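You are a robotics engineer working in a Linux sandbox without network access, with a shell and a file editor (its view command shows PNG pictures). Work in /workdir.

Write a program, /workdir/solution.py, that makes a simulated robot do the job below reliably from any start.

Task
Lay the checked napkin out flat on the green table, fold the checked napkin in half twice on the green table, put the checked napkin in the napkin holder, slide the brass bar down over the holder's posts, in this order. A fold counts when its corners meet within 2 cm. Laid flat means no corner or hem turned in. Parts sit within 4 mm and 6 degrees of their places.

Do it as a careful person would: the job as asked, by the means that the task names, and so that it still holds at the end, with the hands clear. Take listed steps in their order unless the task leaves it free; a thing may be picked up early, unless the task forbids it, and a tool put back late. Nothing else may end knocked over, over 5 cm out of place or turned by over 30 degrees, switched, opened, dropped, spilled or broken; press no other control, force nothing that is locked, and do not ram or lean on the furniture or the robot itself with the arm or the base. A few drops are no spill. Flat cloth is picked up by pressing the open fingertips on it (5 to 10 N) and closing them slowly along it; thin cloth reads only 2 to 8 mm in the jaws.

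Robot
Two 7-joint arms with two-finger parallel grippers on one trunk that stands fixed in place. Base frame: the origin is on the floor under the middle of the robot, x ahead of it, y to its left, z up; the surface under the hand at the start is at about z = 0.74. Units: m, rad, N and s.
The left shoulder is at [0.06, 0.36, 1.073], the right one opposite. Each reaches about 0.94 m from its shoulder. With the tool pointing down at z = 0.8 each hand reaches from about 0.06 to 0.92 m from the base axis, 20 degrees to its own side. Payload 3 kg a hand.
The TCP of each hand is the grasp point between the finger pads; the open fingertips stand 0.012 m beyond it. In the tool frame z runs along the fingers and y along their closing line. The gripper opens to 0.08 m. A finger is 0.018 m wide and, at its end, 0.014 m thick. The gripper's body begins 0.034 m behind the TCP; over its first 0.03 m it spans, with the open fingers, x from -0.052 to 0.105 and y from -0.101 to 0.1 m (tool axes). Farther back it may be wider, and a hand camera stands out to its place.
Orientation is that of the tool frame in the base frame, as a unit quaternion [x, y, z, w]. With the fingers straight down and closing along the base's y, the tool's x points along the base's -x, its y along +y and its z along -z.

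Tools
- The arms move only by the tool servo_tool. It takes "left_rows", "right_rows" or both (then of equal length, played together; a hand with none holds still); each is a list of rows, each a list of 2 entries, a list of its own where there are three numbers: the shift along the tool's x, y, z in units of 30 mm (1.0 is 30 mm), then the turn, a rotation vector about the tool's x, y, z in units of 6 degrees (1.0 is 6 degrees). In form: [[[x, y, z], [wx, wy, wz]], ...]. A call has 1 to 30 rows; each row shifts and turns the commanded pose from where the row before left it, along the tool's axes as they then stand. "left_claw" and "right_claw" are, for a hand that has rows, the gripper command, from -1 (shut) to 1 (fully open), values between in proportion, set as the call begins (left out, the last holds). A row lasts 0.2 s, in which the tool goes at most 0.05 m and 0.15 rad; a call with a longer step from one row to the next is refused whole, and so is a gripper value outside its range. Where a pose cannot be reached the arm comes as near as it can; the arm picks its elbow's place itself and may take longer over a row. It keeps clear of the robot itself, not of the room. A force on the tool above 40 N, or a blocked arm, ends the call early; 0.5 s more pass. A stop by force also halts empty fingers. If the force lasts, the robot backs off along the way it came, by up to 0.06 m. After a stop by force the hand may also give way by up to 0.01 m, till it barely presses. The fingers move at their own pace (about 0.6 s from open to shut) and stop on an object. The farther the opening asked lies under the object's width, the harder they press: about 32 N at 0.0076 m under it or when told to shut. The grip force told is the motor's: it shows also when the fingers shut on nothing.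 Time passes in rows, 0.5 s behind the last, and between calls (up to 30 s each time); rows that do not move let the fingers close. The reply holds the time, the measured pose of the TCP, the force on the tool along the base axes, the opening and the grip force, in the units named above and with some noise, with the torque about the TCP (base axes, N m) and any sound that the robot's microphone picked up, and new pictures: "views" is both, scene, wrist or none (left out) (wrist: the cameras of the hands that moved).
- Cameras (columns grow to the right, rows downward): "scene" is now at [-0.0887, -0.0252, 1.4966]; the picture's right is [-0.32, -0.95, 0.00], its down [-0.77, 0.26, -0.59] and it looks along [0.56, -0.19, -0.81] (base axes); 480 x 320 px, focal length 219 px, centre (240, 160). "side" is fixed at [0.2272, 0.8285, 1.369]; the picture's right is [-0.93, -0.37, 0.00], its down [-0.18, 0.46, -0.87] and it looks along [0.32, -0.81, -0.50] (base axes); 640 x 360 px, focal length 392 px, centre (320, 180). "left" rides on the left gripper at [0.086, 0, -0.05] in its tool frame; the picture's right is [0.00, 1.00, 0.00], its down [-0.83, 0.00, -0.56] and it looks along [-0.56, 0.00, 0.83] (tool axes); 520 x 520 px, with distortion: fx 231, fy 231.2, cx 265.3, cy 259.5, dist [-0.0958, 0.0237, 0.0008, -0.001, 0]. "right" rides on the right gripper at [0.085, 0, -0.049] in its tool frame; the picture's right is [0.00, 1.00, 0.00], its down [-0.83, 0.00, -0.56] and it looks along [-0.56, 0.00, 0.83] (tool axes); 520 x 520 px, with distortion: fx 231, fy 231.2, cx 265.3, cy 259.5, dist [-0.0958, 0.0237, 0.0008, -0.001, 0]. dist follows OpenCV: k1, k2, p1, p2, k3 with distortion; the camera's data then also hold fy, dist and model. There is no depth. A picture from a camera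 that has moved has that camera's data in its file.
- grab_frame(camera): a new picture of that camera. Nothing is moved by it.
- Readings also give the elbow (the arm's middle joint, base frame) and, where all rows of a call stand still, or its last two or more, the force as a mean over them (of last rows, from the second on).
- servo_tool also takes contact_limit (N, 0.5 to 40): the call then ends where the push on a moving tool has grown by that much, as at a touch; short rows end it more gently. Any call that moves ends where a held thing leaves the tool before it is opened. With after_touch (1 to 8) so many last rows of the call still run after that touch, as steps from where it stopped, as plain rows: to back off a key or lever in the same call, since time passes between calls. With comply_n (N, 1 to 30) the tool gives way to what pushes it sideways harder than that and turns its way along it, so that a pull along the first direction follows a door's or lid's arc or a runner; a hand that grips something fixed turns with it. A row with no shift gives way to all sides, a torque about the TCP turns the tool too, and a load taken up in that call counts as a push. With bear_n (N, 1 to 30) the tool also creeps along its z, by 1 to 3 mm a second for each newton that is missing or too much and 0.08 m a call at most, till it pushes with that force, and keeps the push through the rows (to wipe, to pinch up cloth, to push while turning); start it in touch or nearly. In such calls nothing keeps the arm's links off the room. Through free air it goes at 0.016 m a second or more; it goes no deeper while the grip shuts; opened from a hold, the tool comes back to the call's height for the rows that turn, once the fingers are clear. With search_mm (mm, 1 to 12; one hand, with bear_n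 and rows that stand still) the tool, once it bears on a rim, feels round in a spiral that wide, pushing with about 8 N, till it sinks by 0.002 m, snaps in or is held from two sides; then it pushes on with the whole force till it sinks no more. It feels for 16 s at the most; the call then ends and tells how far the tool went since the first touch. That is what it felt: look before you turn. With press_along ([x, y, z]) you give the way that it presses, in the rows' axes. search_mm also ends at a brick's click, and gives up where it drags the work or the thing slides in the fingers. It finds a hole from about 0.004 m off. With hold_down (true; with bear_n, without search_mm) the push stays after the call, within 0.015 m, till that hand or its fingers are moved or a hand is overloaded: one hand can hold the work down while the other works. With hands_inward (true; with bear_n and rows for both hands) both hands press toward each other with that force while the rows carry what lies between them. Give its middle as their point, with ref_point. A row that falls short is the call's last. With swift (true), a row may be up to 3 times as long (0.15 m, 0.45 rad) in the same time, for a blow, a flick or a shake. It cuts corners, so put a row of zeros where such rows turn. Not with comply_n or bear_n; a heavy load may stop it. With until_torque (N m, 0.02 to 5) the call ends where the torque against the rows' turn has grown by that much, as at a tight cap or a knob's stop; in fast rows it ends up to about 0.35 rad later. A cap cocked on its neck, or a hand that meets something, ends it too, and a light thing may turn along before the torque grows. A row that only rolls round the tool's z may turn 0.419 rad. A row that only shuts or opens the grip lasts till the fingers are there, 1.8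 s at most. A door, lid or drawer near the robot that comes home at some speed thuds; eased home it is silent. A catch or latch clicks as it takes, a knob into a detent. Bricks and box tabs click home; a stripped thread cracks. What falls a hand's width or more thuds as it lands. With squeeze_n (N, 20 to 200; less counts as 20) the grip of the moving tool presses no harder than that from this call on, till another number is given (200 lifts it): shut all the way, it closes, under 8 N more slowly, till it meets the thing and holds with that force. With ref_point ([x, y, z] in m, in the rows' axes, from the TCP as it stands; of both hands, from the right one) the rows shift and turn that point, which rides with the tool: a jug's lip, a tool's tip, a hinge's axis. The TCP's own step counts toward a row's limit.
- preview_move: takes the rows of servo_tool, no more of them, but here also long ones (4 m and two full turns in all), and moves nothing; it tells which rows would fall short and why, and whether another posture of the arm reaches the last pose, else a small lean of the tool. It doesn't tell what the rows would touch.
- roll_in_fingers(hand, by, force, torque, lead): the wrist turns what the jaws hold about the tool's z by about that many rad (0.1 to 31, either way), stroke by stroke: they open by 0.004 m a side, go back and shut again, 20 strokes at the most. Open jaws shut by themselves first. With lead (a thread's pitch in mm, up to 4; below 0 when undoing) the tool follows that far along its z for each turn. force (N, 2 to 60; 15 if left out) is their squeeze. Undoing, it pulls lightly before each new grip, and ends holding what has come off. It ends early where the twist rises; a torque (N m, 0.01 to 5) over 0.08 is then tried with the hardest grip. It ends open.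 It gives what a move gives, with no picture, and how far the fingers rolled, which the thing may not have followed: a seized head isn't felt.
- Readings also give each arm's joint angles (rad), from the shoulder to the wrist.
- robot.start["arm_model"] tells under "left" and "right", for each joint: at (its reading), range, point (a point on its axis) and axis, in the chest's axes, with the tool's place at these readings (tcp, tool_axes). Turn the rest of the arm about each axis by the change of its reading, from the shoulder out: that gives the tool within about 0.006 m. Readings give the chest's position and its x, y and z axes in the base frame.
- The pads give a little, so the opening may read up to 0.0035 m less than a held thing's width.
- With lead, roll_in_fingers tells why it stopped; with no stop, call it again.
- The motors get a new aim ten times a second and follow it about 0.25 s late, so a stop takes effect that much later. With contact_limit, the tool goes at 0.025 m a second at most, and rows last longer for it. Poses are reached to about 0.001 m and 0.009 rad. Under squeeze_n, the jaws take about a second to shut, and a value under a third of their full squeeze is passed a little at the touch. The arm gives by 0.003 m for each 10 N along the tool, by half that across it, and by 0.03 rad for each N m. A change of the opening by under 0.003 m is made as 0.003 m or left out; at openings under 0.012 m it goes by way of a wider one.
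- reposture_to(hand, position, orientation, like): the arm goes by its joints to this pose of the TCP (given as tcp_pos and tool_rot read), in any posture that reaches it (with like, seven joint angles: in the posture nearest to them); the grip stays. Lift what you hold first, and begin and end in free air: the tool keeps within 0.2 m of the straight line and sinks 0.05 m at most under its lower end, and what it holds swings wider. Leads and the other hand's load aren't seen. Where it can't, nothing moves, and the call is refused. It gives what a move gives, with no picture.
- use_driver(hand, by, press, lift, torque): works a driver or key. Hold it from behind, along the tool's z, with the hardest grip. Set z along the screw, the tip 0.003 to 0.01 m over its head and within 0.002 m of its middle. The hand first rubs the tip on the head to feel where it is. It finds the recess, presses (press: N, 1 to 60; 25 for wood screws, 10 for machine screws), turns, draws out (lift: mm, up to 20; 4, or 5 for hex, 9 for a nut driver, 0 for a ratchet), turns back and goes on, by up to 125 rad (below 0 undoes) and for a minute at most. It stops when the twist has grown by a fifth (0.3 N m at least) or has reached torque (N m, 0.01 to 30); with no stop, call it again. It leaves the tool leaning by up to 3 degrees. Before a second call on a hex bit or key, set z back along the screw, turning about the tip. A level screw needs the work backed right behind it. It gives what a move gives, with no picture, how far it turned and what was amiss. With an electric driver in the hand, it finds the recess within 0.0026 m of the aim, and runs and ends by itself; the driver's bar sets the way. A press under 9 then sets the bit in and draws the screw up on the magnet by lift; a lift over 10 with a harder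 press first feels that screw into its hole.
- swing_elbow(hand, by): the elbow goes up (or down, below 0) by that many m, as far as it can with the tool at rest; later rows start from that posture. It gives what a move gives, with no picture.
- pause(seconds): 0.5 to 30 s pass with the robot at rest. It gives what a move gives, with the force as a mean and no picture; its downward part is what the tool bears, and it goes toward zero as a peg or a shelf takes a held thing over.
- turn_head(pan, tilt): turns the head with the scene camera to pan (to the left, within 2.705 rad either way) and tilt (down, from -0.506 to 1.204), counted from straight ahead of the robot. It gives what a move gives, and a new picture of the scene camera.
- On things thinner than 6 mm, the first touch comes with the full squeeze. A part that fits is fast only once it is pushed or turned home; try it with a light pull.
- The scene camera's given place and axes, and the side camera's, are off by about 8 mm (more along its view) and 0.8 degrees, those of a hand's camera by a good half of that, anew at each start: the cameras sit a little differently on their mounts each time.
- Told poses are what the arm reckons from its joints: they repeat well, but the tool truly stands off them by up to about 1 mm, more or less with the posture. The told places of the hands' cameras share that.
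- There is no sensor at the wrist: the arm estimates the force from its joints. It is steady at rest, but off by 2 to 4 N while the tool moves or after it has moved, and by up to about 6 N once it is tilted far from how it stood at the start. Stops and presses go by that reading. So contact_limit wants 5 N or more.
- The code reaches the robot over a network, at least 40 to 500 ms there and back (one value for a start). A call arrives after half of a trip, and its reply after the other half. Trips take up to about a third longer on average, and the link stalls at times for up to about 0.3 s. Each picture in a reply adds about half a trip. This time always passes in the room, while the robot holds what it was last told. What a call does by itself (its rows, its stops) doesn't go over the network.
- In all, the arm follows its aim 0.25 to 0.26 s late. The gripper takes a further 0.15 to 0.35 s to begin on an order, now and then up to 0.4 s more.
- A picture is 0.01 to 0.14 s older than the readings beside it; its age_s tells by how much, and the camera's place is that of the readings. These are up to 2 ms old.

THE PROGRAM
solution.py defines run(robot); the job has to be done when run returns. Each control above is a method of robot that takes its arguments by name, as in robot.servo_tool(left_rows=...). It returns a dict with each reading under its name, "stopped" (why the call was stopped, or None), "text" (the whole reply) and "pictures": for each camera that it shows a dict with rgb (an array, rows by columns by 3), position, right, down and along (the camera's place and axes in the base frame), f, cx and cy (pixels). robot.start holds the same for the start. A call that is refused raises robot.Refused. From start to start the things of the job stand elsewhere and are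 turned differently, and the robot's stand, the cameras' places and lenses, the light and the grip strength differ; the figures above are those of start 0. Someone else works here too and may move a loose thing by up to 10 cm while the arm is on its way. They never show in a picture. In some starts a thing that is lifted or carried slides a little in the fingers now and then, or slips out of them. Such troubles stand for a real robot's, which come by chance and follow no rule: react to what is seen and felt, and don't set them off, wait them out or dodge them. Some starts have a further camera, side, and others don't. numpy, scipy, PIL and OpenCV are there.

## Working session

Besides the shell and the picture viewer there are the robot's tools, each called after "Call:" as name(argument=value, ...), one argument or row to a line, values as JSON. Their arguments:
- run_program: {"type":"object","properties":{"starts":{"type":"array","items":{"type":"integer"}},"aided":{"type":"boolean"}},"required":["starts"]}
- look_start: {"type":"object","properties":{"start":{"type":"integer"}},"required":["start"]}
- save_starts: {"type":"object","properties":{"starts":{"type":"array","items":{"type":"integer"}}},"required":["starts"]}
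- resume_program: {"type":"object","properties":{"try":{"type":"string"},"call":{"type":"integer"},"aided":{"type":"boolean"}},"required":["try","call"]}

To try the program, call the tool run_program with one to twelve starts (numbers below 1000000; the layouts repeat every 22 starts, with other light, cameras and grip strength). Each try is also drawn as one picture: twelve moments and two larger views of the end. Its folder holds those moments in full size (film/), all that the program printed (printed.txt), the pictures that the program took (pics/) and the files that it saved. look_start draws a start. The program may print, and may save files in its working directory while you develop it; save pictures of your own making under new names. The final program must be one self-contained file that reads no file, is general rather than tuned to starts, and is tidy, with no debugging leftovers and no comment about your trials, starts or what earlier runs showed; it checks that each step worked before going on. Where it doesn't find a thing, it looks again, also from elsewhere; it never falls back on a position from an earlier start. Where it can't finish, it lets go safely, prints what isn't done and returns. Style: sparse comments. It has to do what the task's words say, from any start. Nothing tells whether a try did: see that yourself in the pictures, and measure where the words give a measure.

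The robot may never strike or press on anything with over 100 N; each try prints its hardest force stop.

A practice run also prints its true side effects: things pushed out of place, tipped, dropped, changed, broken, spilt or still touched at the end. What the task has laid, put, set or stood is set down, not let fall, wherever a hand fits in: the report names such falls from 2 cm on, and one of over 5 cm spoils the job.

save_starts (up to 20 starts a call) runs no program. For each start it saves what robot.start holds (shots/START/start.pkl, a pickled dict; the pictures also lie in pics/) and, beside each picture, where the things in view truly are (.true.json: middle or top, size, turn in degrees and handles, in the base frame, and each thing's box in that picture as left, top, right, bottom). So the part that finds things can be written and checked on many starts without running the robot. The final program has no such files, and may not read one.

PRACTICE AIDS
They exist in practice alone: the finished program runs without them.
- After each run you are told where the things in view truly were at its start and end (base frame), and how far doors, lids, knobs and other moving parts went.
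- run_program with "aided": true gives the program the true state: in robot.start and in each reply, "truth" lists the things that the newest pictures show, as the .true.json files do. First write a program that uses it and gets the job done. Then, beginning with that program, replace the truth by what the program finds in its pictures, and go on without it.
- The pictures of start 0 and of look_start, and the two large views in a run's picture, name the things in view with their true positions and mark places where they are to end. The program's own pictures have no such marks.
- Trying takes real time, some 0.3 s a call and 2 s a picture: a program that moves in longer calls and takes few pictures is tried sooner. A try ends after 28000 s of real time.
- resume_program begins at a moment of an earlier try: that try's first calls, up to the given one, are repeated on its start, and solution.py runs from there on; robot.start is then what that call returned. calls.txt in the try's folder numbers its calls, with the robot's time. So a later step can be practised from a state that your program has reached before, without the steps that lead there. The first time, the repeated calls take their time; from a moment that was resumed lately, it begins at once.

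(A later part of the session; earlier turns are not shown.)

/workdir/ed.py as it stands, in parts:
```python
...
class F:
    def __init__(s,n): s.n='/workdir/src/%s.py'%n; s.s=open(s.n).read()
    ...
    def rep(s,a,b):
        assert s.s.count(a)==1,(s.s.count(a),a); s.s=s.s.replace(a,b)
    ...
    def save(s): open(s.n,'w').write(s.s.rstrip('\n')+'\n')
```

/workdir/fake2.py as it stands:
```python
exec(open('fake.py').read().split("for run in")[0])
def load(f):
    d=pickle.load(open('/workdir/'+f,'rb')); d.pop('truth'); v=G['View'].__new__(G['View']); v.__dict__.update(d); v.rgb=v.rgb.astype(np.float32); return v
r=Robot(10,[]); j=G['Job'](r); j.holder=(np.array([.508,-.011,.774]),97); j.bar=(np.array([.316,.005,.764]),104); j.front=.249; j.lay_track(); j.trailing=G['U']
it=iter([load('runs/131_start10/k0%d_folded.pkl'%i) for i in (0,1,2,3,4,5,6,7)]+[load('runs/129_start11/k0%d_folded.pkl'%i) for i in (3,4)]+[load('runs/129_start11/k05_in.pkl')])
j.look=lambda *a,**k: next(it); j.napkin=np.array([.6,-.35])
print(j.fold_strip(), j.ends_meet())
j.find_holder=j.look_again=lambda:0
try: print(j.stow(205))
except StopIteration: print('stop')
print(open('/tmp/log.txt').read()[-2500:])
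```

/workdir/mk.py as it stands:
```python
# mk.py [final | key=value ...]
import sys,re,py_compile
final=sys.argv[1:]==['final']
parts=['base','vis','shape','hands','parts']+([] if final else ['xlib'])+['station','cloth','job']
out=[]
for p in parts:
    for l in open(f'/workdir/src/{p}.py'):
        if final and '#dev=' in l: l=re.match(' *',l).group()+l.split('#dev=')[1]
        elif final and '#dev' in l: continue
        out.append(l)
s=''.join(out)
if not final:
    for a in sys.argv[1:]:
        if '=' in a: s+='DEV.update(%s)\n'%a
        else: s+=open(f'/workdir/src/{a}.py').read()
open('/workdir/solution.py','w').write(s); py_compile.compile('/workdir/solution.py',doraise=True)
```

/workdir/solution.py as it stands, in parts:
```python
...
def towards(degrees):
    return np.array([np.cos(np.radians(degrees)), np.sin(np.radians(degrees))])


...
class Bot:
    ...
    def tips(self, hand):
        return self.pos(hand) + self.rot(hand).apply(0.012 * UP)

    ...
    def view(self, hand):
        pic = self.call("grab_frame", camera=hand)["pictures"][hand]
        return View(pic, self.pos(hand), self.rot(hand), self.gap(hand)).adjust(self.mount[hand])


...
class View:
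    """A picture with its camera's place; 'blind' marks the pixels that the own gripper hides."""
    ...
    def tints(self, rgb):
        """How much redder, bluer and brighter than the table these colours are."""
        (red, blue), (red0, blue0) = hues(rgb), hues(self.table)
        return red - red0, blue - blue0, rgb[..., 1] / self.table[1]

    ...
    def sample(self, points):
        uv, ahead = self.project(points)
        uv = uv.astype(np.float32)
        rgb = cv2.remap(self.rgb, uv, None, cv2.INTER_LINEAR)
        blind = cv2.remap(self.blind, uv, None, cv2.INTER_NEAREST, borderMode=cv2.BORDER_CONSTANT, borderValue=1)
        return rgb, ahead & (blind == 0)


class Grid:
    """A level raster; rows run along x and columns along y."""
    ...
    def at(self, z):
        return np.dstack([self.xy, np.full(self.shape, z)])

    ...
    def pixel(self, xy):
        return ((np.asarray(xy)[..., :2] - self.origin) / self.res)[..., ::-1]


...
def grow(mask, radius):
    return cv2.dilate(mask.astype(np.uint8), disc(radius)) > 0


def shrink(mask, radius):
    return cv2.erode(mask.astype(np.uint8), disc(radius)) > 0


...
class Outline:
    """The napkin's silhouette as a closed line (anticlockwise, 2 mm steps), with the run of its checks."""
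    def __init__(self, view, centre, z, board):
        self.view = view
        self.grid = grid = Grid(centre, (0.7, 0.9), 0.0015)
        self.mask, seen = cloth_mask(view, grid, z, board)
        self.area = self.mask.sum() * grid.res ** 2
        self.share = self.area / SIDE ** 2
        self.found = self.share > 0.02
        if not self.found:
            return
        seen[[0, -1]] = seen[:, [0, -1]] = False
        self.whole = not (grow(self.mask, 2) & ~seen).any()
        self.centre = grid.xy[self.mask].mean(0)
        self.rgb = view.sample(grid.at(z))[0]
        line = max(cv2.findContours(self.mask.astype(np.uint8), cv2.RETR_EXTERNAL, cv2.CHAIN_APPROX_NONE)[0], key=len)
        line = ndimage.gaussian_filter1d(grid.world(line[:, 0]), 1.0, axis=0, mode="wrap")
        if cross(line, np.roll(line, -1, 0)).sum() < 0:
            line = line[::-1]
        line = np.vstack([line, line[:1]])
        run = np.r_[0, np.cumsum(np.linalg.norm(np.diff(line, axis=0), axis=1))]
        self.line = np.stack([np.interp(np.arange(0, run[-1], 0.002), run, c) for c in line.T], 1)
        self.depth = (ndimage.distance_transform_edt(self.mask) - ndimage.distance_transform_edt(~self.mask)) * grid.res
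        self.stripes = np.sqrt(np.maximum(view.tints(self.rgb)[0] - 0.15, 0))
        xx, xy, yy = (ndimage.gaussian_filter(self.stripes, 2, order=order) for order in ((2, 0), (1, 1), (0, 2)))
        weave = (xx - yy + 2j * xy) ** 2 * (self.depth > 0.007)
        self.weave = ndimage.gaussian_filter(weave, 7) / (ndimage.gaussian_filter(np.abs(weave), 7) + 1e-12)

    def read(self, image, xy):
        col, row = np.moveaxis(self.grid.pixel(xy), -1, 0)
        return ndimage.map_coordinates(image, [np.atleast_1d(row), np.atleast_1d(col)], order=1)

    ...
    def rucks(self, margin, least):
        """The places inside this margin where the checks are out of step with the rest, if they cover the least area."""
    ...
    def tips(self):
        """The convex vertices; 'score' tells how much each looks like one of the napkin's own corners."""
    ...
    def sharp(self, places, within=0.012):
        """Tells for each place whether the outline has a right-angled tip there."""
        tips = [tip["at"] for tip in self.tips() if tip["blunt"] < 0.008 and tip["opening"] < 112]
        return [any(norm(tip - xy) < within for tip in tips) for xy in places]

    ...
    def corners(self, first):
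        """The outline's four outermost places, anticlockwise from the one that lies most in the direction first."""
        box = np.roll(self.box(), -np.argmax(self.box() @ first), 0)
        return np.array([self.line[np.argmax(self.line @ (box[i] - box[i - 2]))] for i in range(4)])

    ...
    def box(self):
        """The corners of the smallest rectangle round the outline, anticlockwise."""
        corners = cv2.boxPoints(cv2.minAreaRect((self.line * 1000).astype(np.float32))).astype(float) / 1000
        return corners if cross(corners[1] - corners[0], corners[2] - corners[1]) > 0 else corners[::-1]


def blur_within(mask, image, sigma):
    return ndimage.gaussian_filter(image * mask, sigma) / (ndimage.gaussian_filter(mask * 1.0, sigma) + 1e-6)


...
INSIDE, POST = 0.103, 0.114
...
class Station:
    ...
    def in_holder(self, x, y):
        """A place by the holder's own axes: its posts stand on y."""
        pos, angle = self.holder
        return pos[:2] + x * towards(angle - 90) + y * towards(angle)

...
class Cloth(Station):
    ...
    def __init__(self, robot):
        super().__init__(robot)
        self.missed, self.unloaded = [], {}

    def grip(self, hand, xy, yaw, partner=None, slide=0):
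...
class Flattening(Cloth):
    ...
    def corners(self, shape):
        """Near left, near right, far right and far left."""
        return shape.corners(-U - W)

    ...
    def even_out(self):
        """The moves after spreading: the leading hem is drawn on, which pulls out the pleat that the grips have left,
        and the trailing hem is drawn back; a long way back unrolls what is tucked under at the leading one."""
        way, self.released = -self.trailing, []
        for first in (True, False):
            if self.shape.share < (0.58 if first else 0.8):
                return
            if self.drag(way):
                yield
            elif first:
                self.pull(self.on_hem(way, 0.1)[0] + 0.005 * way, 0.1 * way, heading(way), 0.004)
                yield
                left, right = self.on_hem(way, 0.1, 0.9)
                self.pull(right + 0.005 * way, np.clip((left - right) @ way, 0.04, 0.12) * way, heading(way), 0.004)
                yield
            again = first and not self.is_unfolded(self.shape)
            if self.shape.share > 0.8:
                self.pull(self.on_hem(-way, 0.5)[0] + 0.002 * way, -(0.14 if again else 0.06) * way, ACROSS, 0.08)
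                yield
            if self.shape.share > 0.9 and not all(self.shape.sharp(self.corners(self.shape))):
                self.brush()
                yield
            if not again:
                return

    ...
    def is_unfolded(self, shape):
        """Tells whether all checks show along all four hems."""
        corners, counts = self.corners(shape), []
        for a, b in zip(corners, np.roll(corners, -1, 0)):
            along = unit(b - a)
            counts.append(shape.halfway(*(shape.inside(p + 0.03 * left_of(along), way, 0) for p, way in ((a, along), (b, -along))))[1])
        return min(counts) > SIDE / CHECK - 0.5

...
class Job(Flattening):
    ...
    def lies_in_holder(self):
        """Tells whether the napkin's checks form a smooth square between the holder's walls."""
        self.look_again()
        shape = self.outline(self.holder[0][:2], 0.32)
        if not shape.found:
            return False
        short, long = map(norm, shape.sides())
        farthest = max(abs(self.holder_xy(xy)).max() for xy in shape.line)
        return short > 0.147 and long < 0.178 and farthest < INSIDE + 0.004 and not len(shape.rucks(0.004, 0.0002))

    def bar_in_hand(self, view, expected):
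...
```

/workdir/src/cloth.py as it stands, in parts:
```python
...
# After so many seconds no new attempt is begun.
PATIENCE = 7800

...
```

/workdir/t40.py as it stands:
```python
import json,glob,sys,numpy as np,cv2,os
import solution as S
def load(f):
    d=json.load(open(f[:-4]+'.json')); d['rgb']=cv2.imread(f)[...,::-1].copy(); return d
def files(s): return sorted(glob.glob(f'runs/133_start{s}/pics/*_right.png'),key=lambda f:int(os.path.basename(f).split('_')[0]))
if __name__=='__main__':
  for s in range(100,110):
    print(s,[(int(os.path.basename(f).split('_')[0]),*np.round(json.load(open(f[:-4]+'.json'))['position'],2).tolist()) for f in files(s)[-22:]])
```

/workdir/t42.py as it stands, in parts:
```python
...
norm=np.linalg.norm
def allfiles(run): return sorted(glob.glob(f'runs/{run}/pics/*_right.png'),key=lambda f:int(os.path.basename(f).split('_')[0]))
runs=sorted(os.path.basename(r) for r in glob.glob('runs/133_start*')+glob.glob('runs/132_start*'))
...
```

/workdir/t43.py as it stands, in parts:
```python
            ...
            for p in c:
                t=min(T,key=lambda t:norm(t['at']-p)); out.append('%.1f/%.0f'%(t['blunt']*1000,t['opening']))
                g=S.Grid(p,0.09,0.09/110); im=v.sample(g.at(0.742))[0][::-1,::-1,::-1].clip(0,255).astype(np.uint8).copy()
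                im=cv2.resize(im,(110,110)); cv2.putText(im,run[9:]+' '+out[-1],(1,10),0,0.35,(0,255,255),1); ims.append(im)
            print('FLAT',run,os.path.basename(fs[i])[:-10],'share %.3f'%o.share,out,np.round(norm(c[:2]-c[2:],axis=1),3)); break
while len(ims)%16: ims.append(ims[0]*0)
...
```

View /workdir/s137.png

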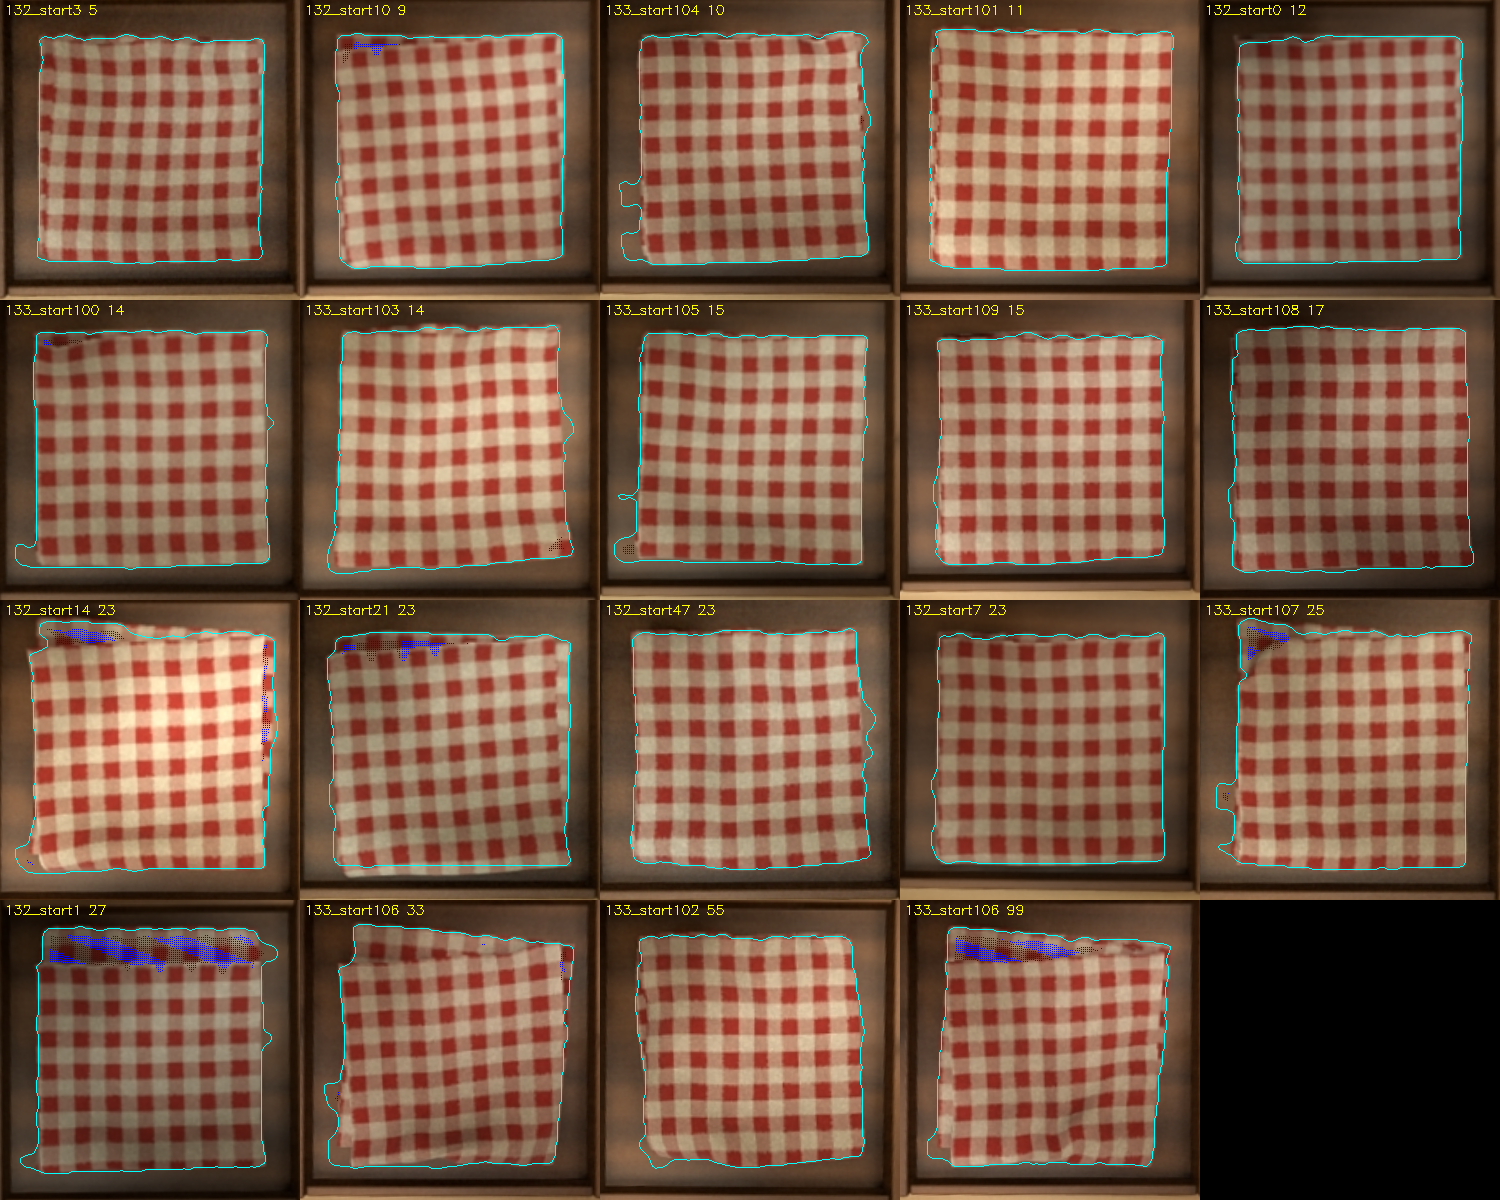

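```bash
cd /workdir; grep -n "class Outline" src/*.py; grep -n "def lies_in_holder\|def sharp\|def is_flat" src/*.py; cat ed.py; cat > p134.py <<'E'
import glob,re
def edit(a,b):
    hits=[f for f in glob.glob('src/*.py') if a in open(f).read()]
    assert len(hits)==1,(a,hits)
    s=open(hits[0]).read(); assert s.count(a)==1,a
    open(hits[0],'w').write(s.replace(a,b))
edit('''        self.rgb = view.sample(grid.at(z))[0]
        line = max(''','''        self.rgb = view.sample(grid.at(z))[0]
        self.trace()

    def trace(self):
        grid = self.grid
        line = max(''')
edit("np.maximum(view.tints(self.rgb)[0] - 0.15, 0)","np.maximum(self.view.tints(self.rgb)[0] - 0.15, 0)")
edit('''    def read(self, image, xy):
''','''    def add_hems(self, floor):
        """Takes in the pale hems beyond the red checks, where they stand out from the dark wood within these corners."""
        red, res = ndimage.gaussian_filter(self.rgb[..., 0], 0.7), self.grid.res
        within = cv2.fillConvexPoly(np.zeros(red.shape, np.uint8), self.grid.pixel(floor).round().astype(np.int32), 1) > 0
        pale = within & grow(self.mask, 0.02 / res) & (red > 0.77 * blur_within(shrink(self.mask, 2), red, 0.012 / res))
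        labels = ndimage.label(shrink(grow(shrink(self.mask | pale, 2), 4), 2))[0]
        self.mask = ndimage.binary_fill_holes(labels == np.argmax(np.bincount(labels[self.mask])))
        self.trace()

    def notch(self, way):
        """The depth of the deepest dent in the outline near the corner that lies this way."""
        hull, corner = cv2.convexHull((1000 * self.line).astype(np.float32)), self.box()[np.argmax(self.box() @ way)]
        near = self.line[np.linalg.norm(self.line - corner, axis=1) < 0.05]
        return max((cv2.pointPolygonTest(hull, (1000 * xy).tolist(), True) / 1000 for xy in near), default=0.05)

    def read(self, image, xy):
''')
edit('''        """Tells whether the napkin's checks form a smooth square between the holder's walls."""
''','''        """Tells whether the napkin forms a smooth square between the holder's walls, with its free corners on one another.
        The light on the wood can pass for a hem, so the hems alone turn it down only a few times."""
''')
edit('''        return short > 0.147 and long < 0.178 and farthest < INSIDE + 0.004 and not len(shape.rucks(0.004, 0.0002))
''','''        if short < 0.147 or long > 0.178 or farthest > INSIDE + 0.004 or len(shape.rucks(0.004, 0.0002)):
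            return False
        shape.add_hems([self.in_holder(0.1 * x, 0.1 * y) for x, y in ((-1, -1), (1, -1), (1, 1), (-1, 1))])
        uneven = len(shape.rucks(0.01, 0.00014)) > 0 or shape.notch(towards(self.holder[1] - 45)) > 0.0064
        self.turned_down += uneven
        return not uneven or self.turned_down > 3
''')
edit('''        super().__init__(robot)
        self.done = 0
''','''        super().__init__(robot)
        self.done = self.turned_down = 0
''')
edit('tip["opening"] < 112]','tip["opening"] < 108]')
E
python3 p134.py && python3 mk.py final && cat > t45.py <<'E'
from t40 import *
norm=np.linalg.norm
L=[('132_start0',377,12),('132_start1',470,27),('132_start10',345,9),('132_start14',466,23),('132_start21',411,23),('132_start3',531,5),('132_start47',678,23),('132_start7',458,23),('133_start100',515,14),('133_start101',596,11),('133_start102',521,55),('133_start103',502,14),('133_start104',972,10),('133_start105',422,15),('133_start106',807,99),('133_start106',1141,33),('133_start107',850,25),('133_start108',1530,17),('133_start109',506,15)]
from scipy.spatial.transform import Rotation as Rot
for run,n,g0 in sorted(L,key=lambda e:e[2]):
  out=[]
  for m in (n,n-4):
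    f=f'runs/{run}/pics/{m}_right.png'
    if not os.path.exists(f): continue
    v=S.View(load(f))
    if abs(v.p[2]-1.06)>0.01: continue
    j=S.Job.__new__(S.Job); j.holder=(np.r_[v.p[:2],S.RIM],90.); j.turned_down=0; j.look_again=lambda:0; j.look=lambda *a,**k:v
    keep=[]; o=j.outline; j.outline=lambda *a:(keep.append(o(*a)),keep[-1])[1]
    ok=j.lies_in_holder(); s=keep[0]
    out.append((bool(ok),j.turned_down,len(s.rucks(0.01,0)),round(1000*s.notch(S.towards(45)),1)))
  print(g0,run,out)
E
python3 t45.py; python3 fake2.py 2>&1 | tail -3; awk 'length>140' solution.py | wc -l
```

```text
src/shape.py:8:class Outline:
src/cloth.py:405:    def is_flat(self, shape):
src/job.py:227:    def lies_in_holder(self):
src/shape.py:81:    def sharp(self, places, within=0.012):
import re
class F:
    def __init__(s,n): s.n='/workdir/src/%s.py'%n; s.s=open(s.n).read()
    def sub(s,name,new,ind='    '):
        a=s.s.index('\n'+ind+'def %s('%name)+1; m=re.search(r'\n(%sdef |def |class )'%ind,s.s[a+5:]); b=a+5+m.start()+1 if m else len(s.s)
        top=m and not s.s[b:].startswith(' ')
        s.s=s.s[:a]+new.strip('\n')+(('\n\n\n' if top else '\n\n') if new.strip() else '\n' if top and ind else '')+s.s[b:]
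    def rep(s,a,b):
        assert s.s.count(a)==1,(s.s.count(a),a); s.s=s.s.replace(a,b)
    def add(s,new): s.s=s.s.rstrip('\n')+'\n\n'+new.strip('\n')+'\n'
    def save(s): open(s.n,'w').write(s.s.rstrip('\n')+'\n')
5 132_start3 [(True, 0, 0, 3.3), (True, 0, 0, 2.8)]
9 132_start10 [(True, 0, 34, 3.0), (True, 0, 32, 3.1)]
10 133_start104 [(True, 0, 0, 5.5), (True, 0, 0, 4.5)]
11 133_start101 [(True, 0, 0, 2.9), (True, 0, 0, 1.9)]
12 132_start0 [(True, 0, 0, 2.6), (False, 0, 0, 3.9)]
14 133_start100 [(True, 0, 0, 2.2), (True, 0, 4, 3.6)]
14 133_start103 [(True, 0, 9, 2.2), (True, 0, 30, 1.8)]
15 133_start105 [(True, 0, 0, 4.0), (True, 0, 0, 3.2)]
15 133_start109 [(True, 0, 0, 3.6), (True, 0, 0, 3.8)]
17 133_start108 [(False, 0, 0, 7.2), (True, 0, 0, 1.0)]
23 132_start14 [(False, 0, 0, 3.2), (False, 0, 0, 18.7)]
23 132_start21 [(False, 0, 57, 6.0), (False, 0, 45, 7.0)]
23 132_start47 [(True, 0, 0, 3.9), (True, 0, 0, 3.2)]
23 132_start7 [(True, 0, 0, 4.5)]
25 133_start107 [(False, 1, 120, 8.8), (False, 1, 104, 10.2)]
27 132_start1 [(False, 0, 365, 6.9)]
33 133_start106 [(False, 1, 0, 7.2), (False, 1, 0, 7.7)]
55 133_start102 [(True, 0, 0, 2.2), (True, 0, 0, 2.2)]
99 133_start106 [(False, 0, 6, 5.5), (False, 0, 20, 4.6)]
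stroked t0 | r [ 0.79  -0.258  0.749] Fz8.0 g0.08 0.0
   !! 212 servo_tool 0.0 

0
```

```bash
cd /workdir; python3 - <<'E'
from ed import F
c=F('job'); c.rep("short < 0.147 or long > 0.178","short < 0.143 or long > 0.182"); c.save()
E
cat mk.py | head -40; head -30 fake2.py; python3 mk.py final; python3 t45.py; python3 fake2.py 2>&1 | tail -12 | cut -c1-200; diff sol_133.py solution.py
```

```text
# mk.py [final | key=value ...]
import sys,re,py_compile
final=sys.argv[1:]==['final']
parts=['base','vis','shape','hands','parts']+([] if final else ['xlib'])+['station','cloth','job']
out=[]
for p in parts:
    for l in open(f'/workdir/src/{p}.py'):
        if final and '#dev=' in l: l=re.match(' *',l).group()+l.split('#dev=')[1]
        elif final and '#dev' in l: continue
        out.append(l)
s=''.join(out)
if not final:
    for a in sys.argv[1:]:
        if '=' in a: s+='DEV.update(%s)\n'%a
        else: s+=open(f'/workdir/src/{a}.py').read()
open('/workdir/solution.py','w').write(s); py_compile.compile('/workdir/solution.py',doraise=True)
exec(open('fake.py').read().split("for run in")[0])
def load(f):
    d=pickle.load(open('/workdir/'+f,'rb')); d.pop('truth'); v=G['View'].__new__(G['View']); v.__dict__.update(d); v.rgb=v.rgb.astype(np.float32); return v
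r=Robot(10,[]); j=G['Job'](r); j.holder=(np.array([.508,-.011,.774]),97); j.bar=(np.array([.316,.005,.764]),104); j.front=.249; j.lay_track(); j.trailing=G['U']
it=iter([load('runs/131_start10/k0%d_folded.pkl'%i) for i in (0,1,2,3,4,5,6,7)]+[load('runs/129_start11/k0%d_folded.pkl'%i) for i in (3,4)]+[load('runs/129_start11/k05_in.pkl')])
j.look=lambda *a,**k: next(it); j.napkin=np.array([.6,-.35])
print(j.fold_strip(), j.ends_meet())
j.find_holder=j.look_again=lambda:0
try: print(j.stow(205))
except StopIteration: print('stop')
print(open('/tmp/log.txt').read()[-2500:])
5 132_start3 [(True, 0, 0, 3.3), (True, 0, 0, 2.8)]
9 132_start10 [(True, 0, 34, 3.0), (True, 0, 32, 3.1)]
10 133_start104 [(True, 0, 0, 5.5), (True, 0, 0, 4.5)]
11 133_start101 [(True, 0, 0, 2.9), (True, 0, 0, 1.9)]
12 132_start0 [(True, 0, 0, 2.6), (True, 0, 0, 3.4)]
14 133_start100 [(True, 0, 0, 2.2), (True, 0, 4, 3.6)]
14 133_start103 [(True, 0, 9, 2.2), (True, 0, 30, 1.8)]
15 133_start105 [(True, 0, 0, 4.0), (True, 0, 0, 3.2)]
15 133_start109 [(True, 0, 0, 3.6), (True, 0, 0, 3.8)]
17 133_start108 [(True, 0, 0, 2.7), (True, 0, 0, 1.0)]
23 132_start14 [(False, 0, 0, 3.2), (False, 0, 0, 18.7)]
23 132_start21 [(False, 0, 57, 6.0), (False, 0, 45, 7.0)]
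23 132_start47 [(True, 0, 0, 3.9), (True, 0, 0, 3.2)]
23 132_start7 [(True, 0, 0, 4.5)]
25 133_start107 [(False, 1, 120, 8.8), (False, 1, 104, 10.2)]
27 132_start1 [(False, 0, 365, 6.9)]
33 133_start106 [(False, 1, 0, 7.2), (False, 1, 0, 7.7)]
55 133_start102 [(True, 0, 0, 2.2), (True, 0, 0, 2.2)]
99 133_start106 [(False, 0, 6, 5.5), (False, 0, 20, 4.6)]
   !! 204 servo_tool 0.0 
   !! 205 servo_tool 0.0 
   !! 206 servo_tool 0.0 
   !! 207 servo_tool 0.0 
   !! 208 servo_tool 0.0 
   !! 209 servo_tool 0.0 
   !! 210 servo_tool 0.0 
touch6 [0.] [0.] t0 | r [ 0.695 -0.068  0.749] Fz8.0 g0.08 0.0
   !! 211 servo_tool 0.0 
stroked t0 | r [ 0.79  -0.258  0.749] Fz8.0 g0.08 0.0
   !! 212 servo_tool 0.0 

313a314,317
>         self.trace()
> 
>     def trace(self):
>         grid = self.grid
322c326
<         self.stripes = np.sqrt(np.maximum(view.tints(self.rgb)[0] - 0.15, 0))
---
>         self.stripes = np.sqrt(np.maximum(self.view.tints(self.rgb)[0] - 0.15, 0))
326a331,345
>     def add_hems(self, floor):
>         """Takes in the pale hems beyond the red checks, where they stand out from the dark wood within these corners."""
>         red, res = ndimage.gaussian_filter(self.rgb[..., 0], 0.7), self.grid.res
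>         within = cv2.fillConvexPoly(np.zeros(red.shape, np.uint8), self.grid.pixel(floor).round().astype(np.int32), 1) > 0
>         pale = within & grow(self.mask, 0.02 / res) & (red > 0.77 * blur_within(shrink(self.mask, 2), red, 0.012 / res))
>         labels = ndimage.label(shrink(grow(shrink(self.mask | pale, 2), 4), 2))[0]
>         self.mask = ndimage.binary_fill_holes(labels == np.argmax(np.bincount(labels[self.mask])))
>         self.trace()
> 
>     def notch(self, way):
>         """The depth of the deepest dent in the outline near the corner that lies this way."""
>         hull, corner = cv2.convexHull((1000 * self.line).astype(np.float32)), self.box()[np.argmax(self.box() @ way)]
>         near = self.line[np.linalg.norm(self.line - corner, axis=1) < 0.05]
>         return max((cv2.pointPolygonTest(hull, (1000 * xy).tolist(), True) / 1000 for xy in near), default=0.05)
> 
372c391
<         tips = [tip["at"] for tip in self.tips() if tip["blunt"] < 0.008 and tip["opening"] < 112]
---
>         tips = [tip["at"] for tip in self.tips() if tip["blunt"] < 0.008 and tip["opening"] < 108]
1204c1223
<         self.done = 0
---
>         self.done = self.turned_down = 0
1397c1416,1417
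<         """Tells whether the napkin's checks form a smooth square between the holder's walls."""
---
>         """Tells whether the napkin forms a smooth square between the holder's walls, with its free corners on one another.
>         The light on the wood can pass for a hem, so the hems alone turn it down only a few times."""
1404c1424,1429
<         return short > 0.147 and long < 0.178 and farthest < INSIDE + 0.004 and not len(shape.rucks(0.004, 0.0002))
---
>         if short < 0.143 or long > 0.182 or farthest > INSIDE + 0.004 or len(shape.rucks(0.004, 0.0002)):
>             return False
>         shape.add_hems([self.in_holder(0.1 * x, 0.1 * y) for x, y in ((-1, -1), (1, -1), (1, 1), (-1, 1))])
>         uneven = len(shape.rucks(0.01, 0.00014)) > 0 or shape.notch(towards(self.holder[1] - 45)) > 0.0064
>         self.turned_down += uneven
>         return not uneven or self.turned_down > 3
```

```bash
cd /workdir; sed -i 's/^PATIENCE = 7800/PATIENCE = 21600/' src/cloth.py; python3 mk.py final; cp solution.py sol_final.py; python3 fake2.py 2>&1 | head -2; sed -i 's/^PATIENCE = 21600/PATIENCE = 1950/' solution.py; diff sol_final.py solution.py; python3 -c "import solution"
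```

```text
True True
stop
785c785
< PATIENCE = 21600
---
> PATIENCE = 1950
```

Call:
run_program(
  starts=[110,111,112,113,114,115,116,117],
  aided=false,
)

```text
start 110: the program ran to its end; ended at 1050 s after 590 calls; force stops 3, the hardest at 40 N; side effects: none; picture: runs/134_start110/film.png
truly, at the start (base frame, m): checked napkin middle [0.598, -0.769, 0.763], its own corners [[0.69, -0.733, 0.741], [0.639, -0.831, 0.746], [0.643, -0.822, 0.763], [0.462, -0.673, 0.743]], 22% lying open; green table top [0.646, -0.3, 0.74], turned -90.0 degrees; napkin holder top [0.492, -0.02, 0.756], turned -90.0 degrees; brass bar middle [0.327, -0.02, 0.757], turned -90.0 degrees; napkin holder middle [0.492, -0.02, 0.784], turned -90.0 degrees; slim maple board middle [0.455, -0.02, 0.745], turned -90.0 degrees
truly, at the end (base frame, m): checked napkin middle [0.539, -0.513, 0.75], its own corners [[0.589, -0.462, 0.761], [0.648, -0.628, 0.754], [0.656, -0.464, 0.75], [0.412, -0.377, 0.744]], 39% lying open; green table top [0.646, -0.3, 0.74], turned -90.0 degrees; napkin holder top [0.492, -0.02, 0.756], turned -90.0 degrees; brass bar middle [0.327, -0.02, 0.757], turned -90.0 degrees
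Stopped: the napkin did not come to lie flat. Not done: laying the napkin flat, folding it twice, putting it in the holder, sliding the bar over the posts.

start 111: the program ran to its end; ended at 900 s after 453 calls; force stops 0; side effects: none; picture: runs/134_start111/film.png
truly, at the start (base frame, m): checked napkin middle [0.519, -0.756, 0.76], its own corners [[0.61, -0.705, 0.741], [0.564, -0.824, 0.752], [0.56, -0.811, 0.757], [0.453, -0.69, 0.741]], 25% lying open; green table top [0.596, -0.35, 0.74], turned -90.0 degrees; napkin holder top [0.442, -0.07, 0.756], turned -90.0 degrees; brass bar middle [0.277, -0.07, 0.757], turned -90.0 degrees; napkin holder middle [0.442, -0.07, 0.784], turned -90.0 degrees; slim maple board middle [0.405, -0.07, 0.745], turned -90.0 degrees
truly, at the end (base frame, m): checked napkin middle [0.435, -0.069, 0.759], its own corners [[0.515, 0.015, 0.768], [0.508, 0.009, 0.772], [0.509, 0.005, 0.757], [0.512, 0.009, 0.757]], 26% lying open; green table top [0.596, -0.35, 0.74], turned -90.0 degrees; napkin holder top [0.442, -0.07, 0.756], turned -90.0 degrees; brass bar middle [0.443, -0.069, 0.781], turned -90.0 degrees; napkin holder middle [0.442, -0.07, 0.784], turned -90.0 degrees; slim maple board middle [0.405, -0.07, 0.745], turned -90.0 degrees

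start 112: the program ran to its end; ended at 1168 s after 618 calls; force stops 2, the hardest at 40 N; side effects: none; picture: runs/134_start112/film.png
truly, at the start (base frame, m): checked napkin middle [0.547, -0.731, 0.76], its own corners [[0.65, -0.701, 0.741], [0.567, -0.777, 0.741], [0.573, -0.78, 0.778], [0.492, -0.62, 0.741]], 26% lying open; green table top [0.596, -0.3, 0.74], turned -90.0 degrees; napkin holder top [0.442, -0.02, 0.756], turned -90.0 degrees; brass bar middle [0.277, -0.02, 0.757], turned -90.0 degrees; napkin holder middle [0.442, -0.02, 0.784], turned -90.0 degrees; slim maple board middle [0.405, -0.02, 0.745], turned -90.0 degrees
truly, at the end (base frame, m): checked napkin middle [0.499, -0.368, 0.75], its own corners [[0.358, -0.29, 0.741], [0.434, -0.384, 0.752], [0.616, -0.44, 0.757], [0.465, -0.256, 0.745]], 36% lying open; green table top [0.596, -0.3, 0.74], turned -90.0 degrees; napkin holder top [0.442, -0.02, 0.756], turned -90.0 degrees; brass bar middle [0.277, -0.02, 0.757], turned -90.0 degrees; napkin holder middle [0.442, -0.02, 0.784], turned -90.0 degrees
Stopped: the napkin did not come to lie flat. Not done: laying the napkin flat, folding it twice, putting it in the holder, sliding the bar over the posts.

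start 113: the program ran to its end; ended at 1071 s after 559 calls; force stops 1, the hardest at 40 N; side effects: none; picture: runs/134_start113/film.png
truly, at the start (base frame, m): checked napkin middle [0.598, -0.76, 0.76], its own corners [[0.698, -0.708, 0.741], [0.639, -0.82, 0.741], [0.624, -0.823, 0.756], [0.471, -0.656, 0.741]], 29% lying open; green table top [0.596, -0.3, 0.74], turned -90.0 degrees; napkin holder top [0.442, -0.02, 0.756], turned -90.0 degrees; brass bar middle [0.277, -0.02, 0.757], turned -90.0 degrees; napkin holder middle [0.442, -0.02, 0.784], turned -90.0 degrees; slim maple board middle [0.405, -0.02, 0.745], turned -90.0 degrees
truly, at the end (base frame, m): checked napkin middle [0.741, -0.378, 0.748], its own corners [[0.658, -0.194, 0.741], [0.709, -0.31, 0.743], [0.831, -0.469, 0.758], [0.606, -0.44, 0.754]], 39% lying open; green table top [0.596, -0.3, 0.74], turned -90.0 degrees; napkin holder top [0.442, -0.02, 0.756], turned -90.0 degrees; brass bar middle [0.277, -0.02, 0.757], turned -90.0 degrees; napkin holder middle [0.442, -0.02, 0.784], turned -90.0 degrees
Stopped: the napkin did not come to lie flat. Not done: laying the napkin flat, folding it twice, putting it in the holder, sliding the bar over the posts.

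start 114: the program ran to its end; ended at 1251 s after 751 calls; force stops 22, the hardest at 40 N; side effects: none; picture: runs/134_start114/film.png
truly, at the start (base frame, m): checked napkin middle [0.512, -0.759, 0.76], its own corners [[0.605, -0.699, 0.741], [0.573, -0.81, 0.742], [0.557, -0.847, 0.756], [0.433, -0.661, 0.741]], 26% lying open; green table top [0.596, -0.35, 0.74], turned -90.0 degrees; napkin holder top [0.442, -0.07, 0.756], turned -90.0 degrees; brass bar middle [0.258, 0.023, 0.757], turned -99.0 degrees; napkin holder middle [0.442, -0.07, 0.784], turned -90.0 degrees; slim maple board middle [0.405, -0.07, 0.745], turned -90.0 degrees
truly, at the end (base frame, m): checked napkin middle [0.72, -0.262, 0.744], its own corners [[0.768, -0.171, 0.744], [0.765, -0.181, 0.741], [0.8, -0.185, 0.751], [0.802, -0.164, 0.741]], 28% lying open; green table top [0.596, -0.35, 0.74], turned -90.0 degrees; napkin holder top [0.442, -0.07, 0.756], turned -90.0 degrees; brass bar middle [0.258, 0.023, 0.757], turned -99.0 degrees
Stopped: the folds did not hold. Not done: folding it twice, putting it in the holder, sliding the bar over the posts.

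start 115: the program ran to its end; ended at 1222 s after 590 calls; force stops 17, the hardest at 40 N; side effects: none; picture: runs/134_start115/film.png
truly, at the start (base frame, m): checked napkin middle [0.522, -0.798, 0.762], its own corners [[0.618, -0.765, 0.741], [0.561, -0.866, 0.741], [0.542, -0.876, 0.783], [0.425, -0.684, 0.741]], 27% lying open; green table top [0.596, -0.35, 0.74], turned -90.0 degrees; napkin holder top [0.442, -0.07, 0.756], turned -90.0 degrees; brass bar middle [0.277, -0.07, 0.757], turned -90.0 degrees; napkin holder middle [0.442, -0.07, 0.784], turned -90.0 degrees; slim maple board middle [0.405, -0.07, 0.745], turned -90.0 degrees
truly, at the end (base frame, m): checked napkin middle [0.691, -0.457, 0.746], its own corners [[0.56, -0.505, 0.741], [0.666, -0.226, 0.755], [0.556, -0.506, 0.741], [0.822, -0.595, 0.761]], 41% lying open; green table top [0.596, -0.35, 0.74], turned -90.0 degrees; napkin holder top [0.442, -0.07, 0.756], turned -90.0 degrees; brass bar middle [0.277, -0.07, 0.757], turned -90.0 degrees
Stopped: the napkin did not come to lie flat. Not done: laying the napkin flat, folding it twice, putting it in the holder, sliding the bar over the posts.

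start 116: the program ran to its end; ended at 1046 s after 521 calls; force stops 5, the hardest at 40 N; side effects: none; picture: runs/134_start116/film.png
truly, at the start (base frame, m): checked napkin middle [0.574, -0.739, 0.761], its own corners [[0.666, -0.684, 0.743], [0.623, -0.794, 0.74], [0.603, -0.833, 0.766], [0.486, -0.656, 0.741]], 23% lying open; green table top [0.646, -0.3, 0.74], turned -90.0 degrees; napkin holder top [0.492, -0.02, 0.756], turned -90.0 degrees; brass bar middle [0.315, 0.0, 0.757], turned -94.0 degrees; napkin holder middle [0.492, -0.02, 0.784], turned -90.0 degrees; slim maple board middle [0.455, -0.02, 0.745], turned -90.0 degrees
truly, at the end (base frame, m): checked napkin middle [0.495, -0.447, 0.744], its own corners [[0.328, -0.352, 0.742], [0.55, -0.244, 0.75], [0.69, -0.538, 0.75], [0.45, -0.572, 0.754]], 71% lying open; green table top [0.646, -0.3, 0.74], turned -90.0 degrees; napkin holder top [0.492, -0.02, 0.756], turned -90.0 degrees; brass bar middle [0.315, 0.0, 0.757], turned -94.0 degrees
Stopped: the napkin did not come to lie flat. Not done: laying the napkin flat, folding it twice, putting it in the holder, sliding the bar over the posts.

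start 117: the program ran to its end; ended at 1279 s after 638 calls; force stops 5, the hardest at 40 N; side effects: none; picture: runs/134_start117/film.png
truly, at the start (base frame, m): checked napkin middle [0.591, -0.734, 0.761], its own corners [[0.691, -0.693, 0.741], [0.62, -0.771, 0.74], [0.615, -0.763, 0.786], [0.457, -0.628, 0.741]], 29% lying open; green table top [0.596, -0.3, 0.74], turned -90.0 degrees; napkin holder top [0.442, -0.02, 0.756], turned -90.0 degrees; brass bar middle [0.267, 0.074, 0.757], turned -103.0 degrees; napkin holder middle [0.442, -0.02, 0.784], turned -90.0 degrees; slim maple board middle [0.405, -0.02, 0.745], turned -90.0 degrees
truly, at the end (base frame, m): checked napkin middle [0.437, -0.021, 0.759], its own corners [[0.515, 0.059, 0.765], [0.517, 0.058, 0.764], [0.514, 0.056, 0.758], [0.512, 0.055, 0.757]], 26% lying open; green table top [0.596, -0.3, 0.74], turned -90.0 degrees; napkin holder top [0.442, -0.02, 0.756], turned -90.0 degrees; brass bar middle [0.442, -0.019, 0.781], turned -90.0 degrees; napkin holder middle [0.442, -0.02, 0.784], turned -90.0 degrees; slim maple board middle [0.405, -0.02, 0.745], turned -90.0 degrees
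```

```bash
cd /workdir; cp sol_final.py solution.py; grep -n "^PATIENCE" solution.py; cat > t46.py <<'E'
from t40 import *
norm=np.linalg.norm
def allfiles(run): return sorted(glob.glob(f'runs/{run}/pics/*_right.png'),key=lambda f:int(os.path.basename(f).split('_')[0]))
rows=[]
for s in sys.argv[2:]:
    run=f'134_start{s}'; fs=allfiles(run); ims=[]; log=[]
    for f in fs[8:]:
        d=load(f); p=np.array(d['position']); n=os.path.basename(f)[:-10]
        if p[2]<1.1: log.append('H'); continue
        v=S.View(d); o=S.Outline(v,p[:2],0.742,[(0,0),(0.01,0),(0.01,0.01),(0,0.01)])
        if not o.found: continue
        log.append('%.0f'%(100*o.share))
        if o.share>0.93:
            c=o.corners(-S.U-S.W); T=o.tips(); out=[]
            for q in c:
                t=min(T,key=lambda t:norm(t['at']-q)); out.append('%.1f/%.0f'%(t['blunt']*1000,t['opening']))
            j=S.Job.__new__(S.Job)
            print(s,n,'share %.3f'%o.share,out,np.round(norm(c[:2]-c[2:],axis=1),3),'unfolded',j.is_unfolded(o))
        g=S.Grid(o.centre,0.5,0.5/125); im=v.sample(g.at(0.742))[0][::-1,::-1,::-1].clip(0,255).astype(np.uint8).copy()
        im=cv2.resize(im,(125,125)); cv2.putText(im,f'{s}/{n}',(1,10),0,0.35,(0,255,255),1); ims.append(im)
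    print(s,' '.join(log))
    while len(ims)%15: ims.append(ims[0]*0)
    rows+=[np.hstack(ims[r:r+15]) for r in range(0,len(ims),15)]
cv2.imwrite(sys.argv[1],np.vstack(rows))
E
(timeout 60 python3 t46.py s138.png 110 112 113 116 > a.out &  timeout 60 python3 t46.py s139.png 114 115 111 117 > b.out; wait); cat a.out b.out; for s in 114 115; do grep -c . runs/134_start$s/calls.txt; grep -i -E "stop|force" runs/134_start$s/calls.txt | head -24 | cut -c1-120; done
```

```text
785:PATIENCE = 21600
110 194 share 1.066 ['0.4/116', '1.9/93', '6.5/77', '4.0/91'] [0.46  0.477] unfolded False
110 204 share 1.092 ['4.4/97', '1.8/94', '3.4/97', '3.4/93'] [0.466 0.477] unfolded True
110 218 share 1.087 ['2.3/115', '1.0/98', '6.3/78', '3.2/92'] [0.455 0.479] unfolded False
110 220 share 1.095 ['3.5/99', '1.2/95', '5.9/79', '4.2/89'] [0.477 0.477] unfolded True
110 H 9 26 40 65 47 50 89 91 81 107 109 109 110 57 57 30 H H 30 34 35 34 51 44 44 33 45 45 44 48 35 60 49 47 34 45
112 455 share 1.027 ['2.2/93', '4.8/94', '3.4/94', '1.3/127'] [0.463 0.44 ] unfolded True
112 478 share 1.029 ['2.3/92', '4.8/94', '3.4/95', '2.1/118'] [0.464 0.447] unfolded True
112 492 share 1.033 ['2.0/92', '4.4/94', '3.4/94', '3.1/115'] [0.464 0.449] unfolded True
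112 513 share 1.033 ['1.9/93', '4.8/94', '3.0/96', '2.7/104'] [0.464 0.457] unfolded True
112 H 19 28 33 37 64 67 82 89 91 91 92 88 84 88 57 56 71 88 88 87 87 88 71 85 103 103 103 103 42 50 35 32 35 33 48 38 43 38
113 137 share 1.046 ['2.7/96', '2.9/95', '2.9/106', '1.7/97'] [0.46  0.468] unfolded True
113 H 14 31 54 50 63 74 105 53 53 53 53 53 53 28 H 28 28 27 H H H H H 42 32 34 35 50 55 65 63 52 35 42
116 H H 17 23 38 50 49 53 48 58 46 35 37 40 41 40 33 42 41 39 39 41 41 31 30 32 34 39 61 58 43 58 71 72
114 594 share 1.037 ['2.1/92', '5.7/90', '1.8/95', '5.4/108'] [0.471 0.453] unfolded True
114 H H 24 28 34 65 72 85 87 87 89 60 78 81 61 72 69 86 88 90 91 92 92 75 68 72 71 50 35 37 37 67 66 60 75 90 104 54 53 53 30 31 30 30
115 H 17 28 27 34 39 62 58 58 58 59 62 62 39 37 38 42 62 75 76 76 76 40 45 39 45 45 44 64 61 59 48 49 50 57 43 43
111 296 share 1.045 ['4.4/101', '3.5/107', '3.8/96', '2.2/97'] [0.455 0.467] unfolded True
111 307 share 1.061 ['4.2/86', '2.7/107', '4.6/94', '2.3/98'] [0.468 0.467] unfolded True
111 H 23 28 32 40 41 55 82 78 78 71 70 74 74 75 80 105 106 55 54 28 H 28 28 28 H H H H H H H H H H H
117 495 share 0.992 ['3.0/100', '2.5/88', '3.2/100', '4.0/88'] [0.452 0.452] unfolded True
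117 H H 22 32 53 52 45 45 44 34 34 60 50 50 53 54 69 79 80 80 80 50 50 50 86 71 79 82 84 70 85 99 52 51 51 26 H 26 26 26 H H H H H H H H H H
751
590
```

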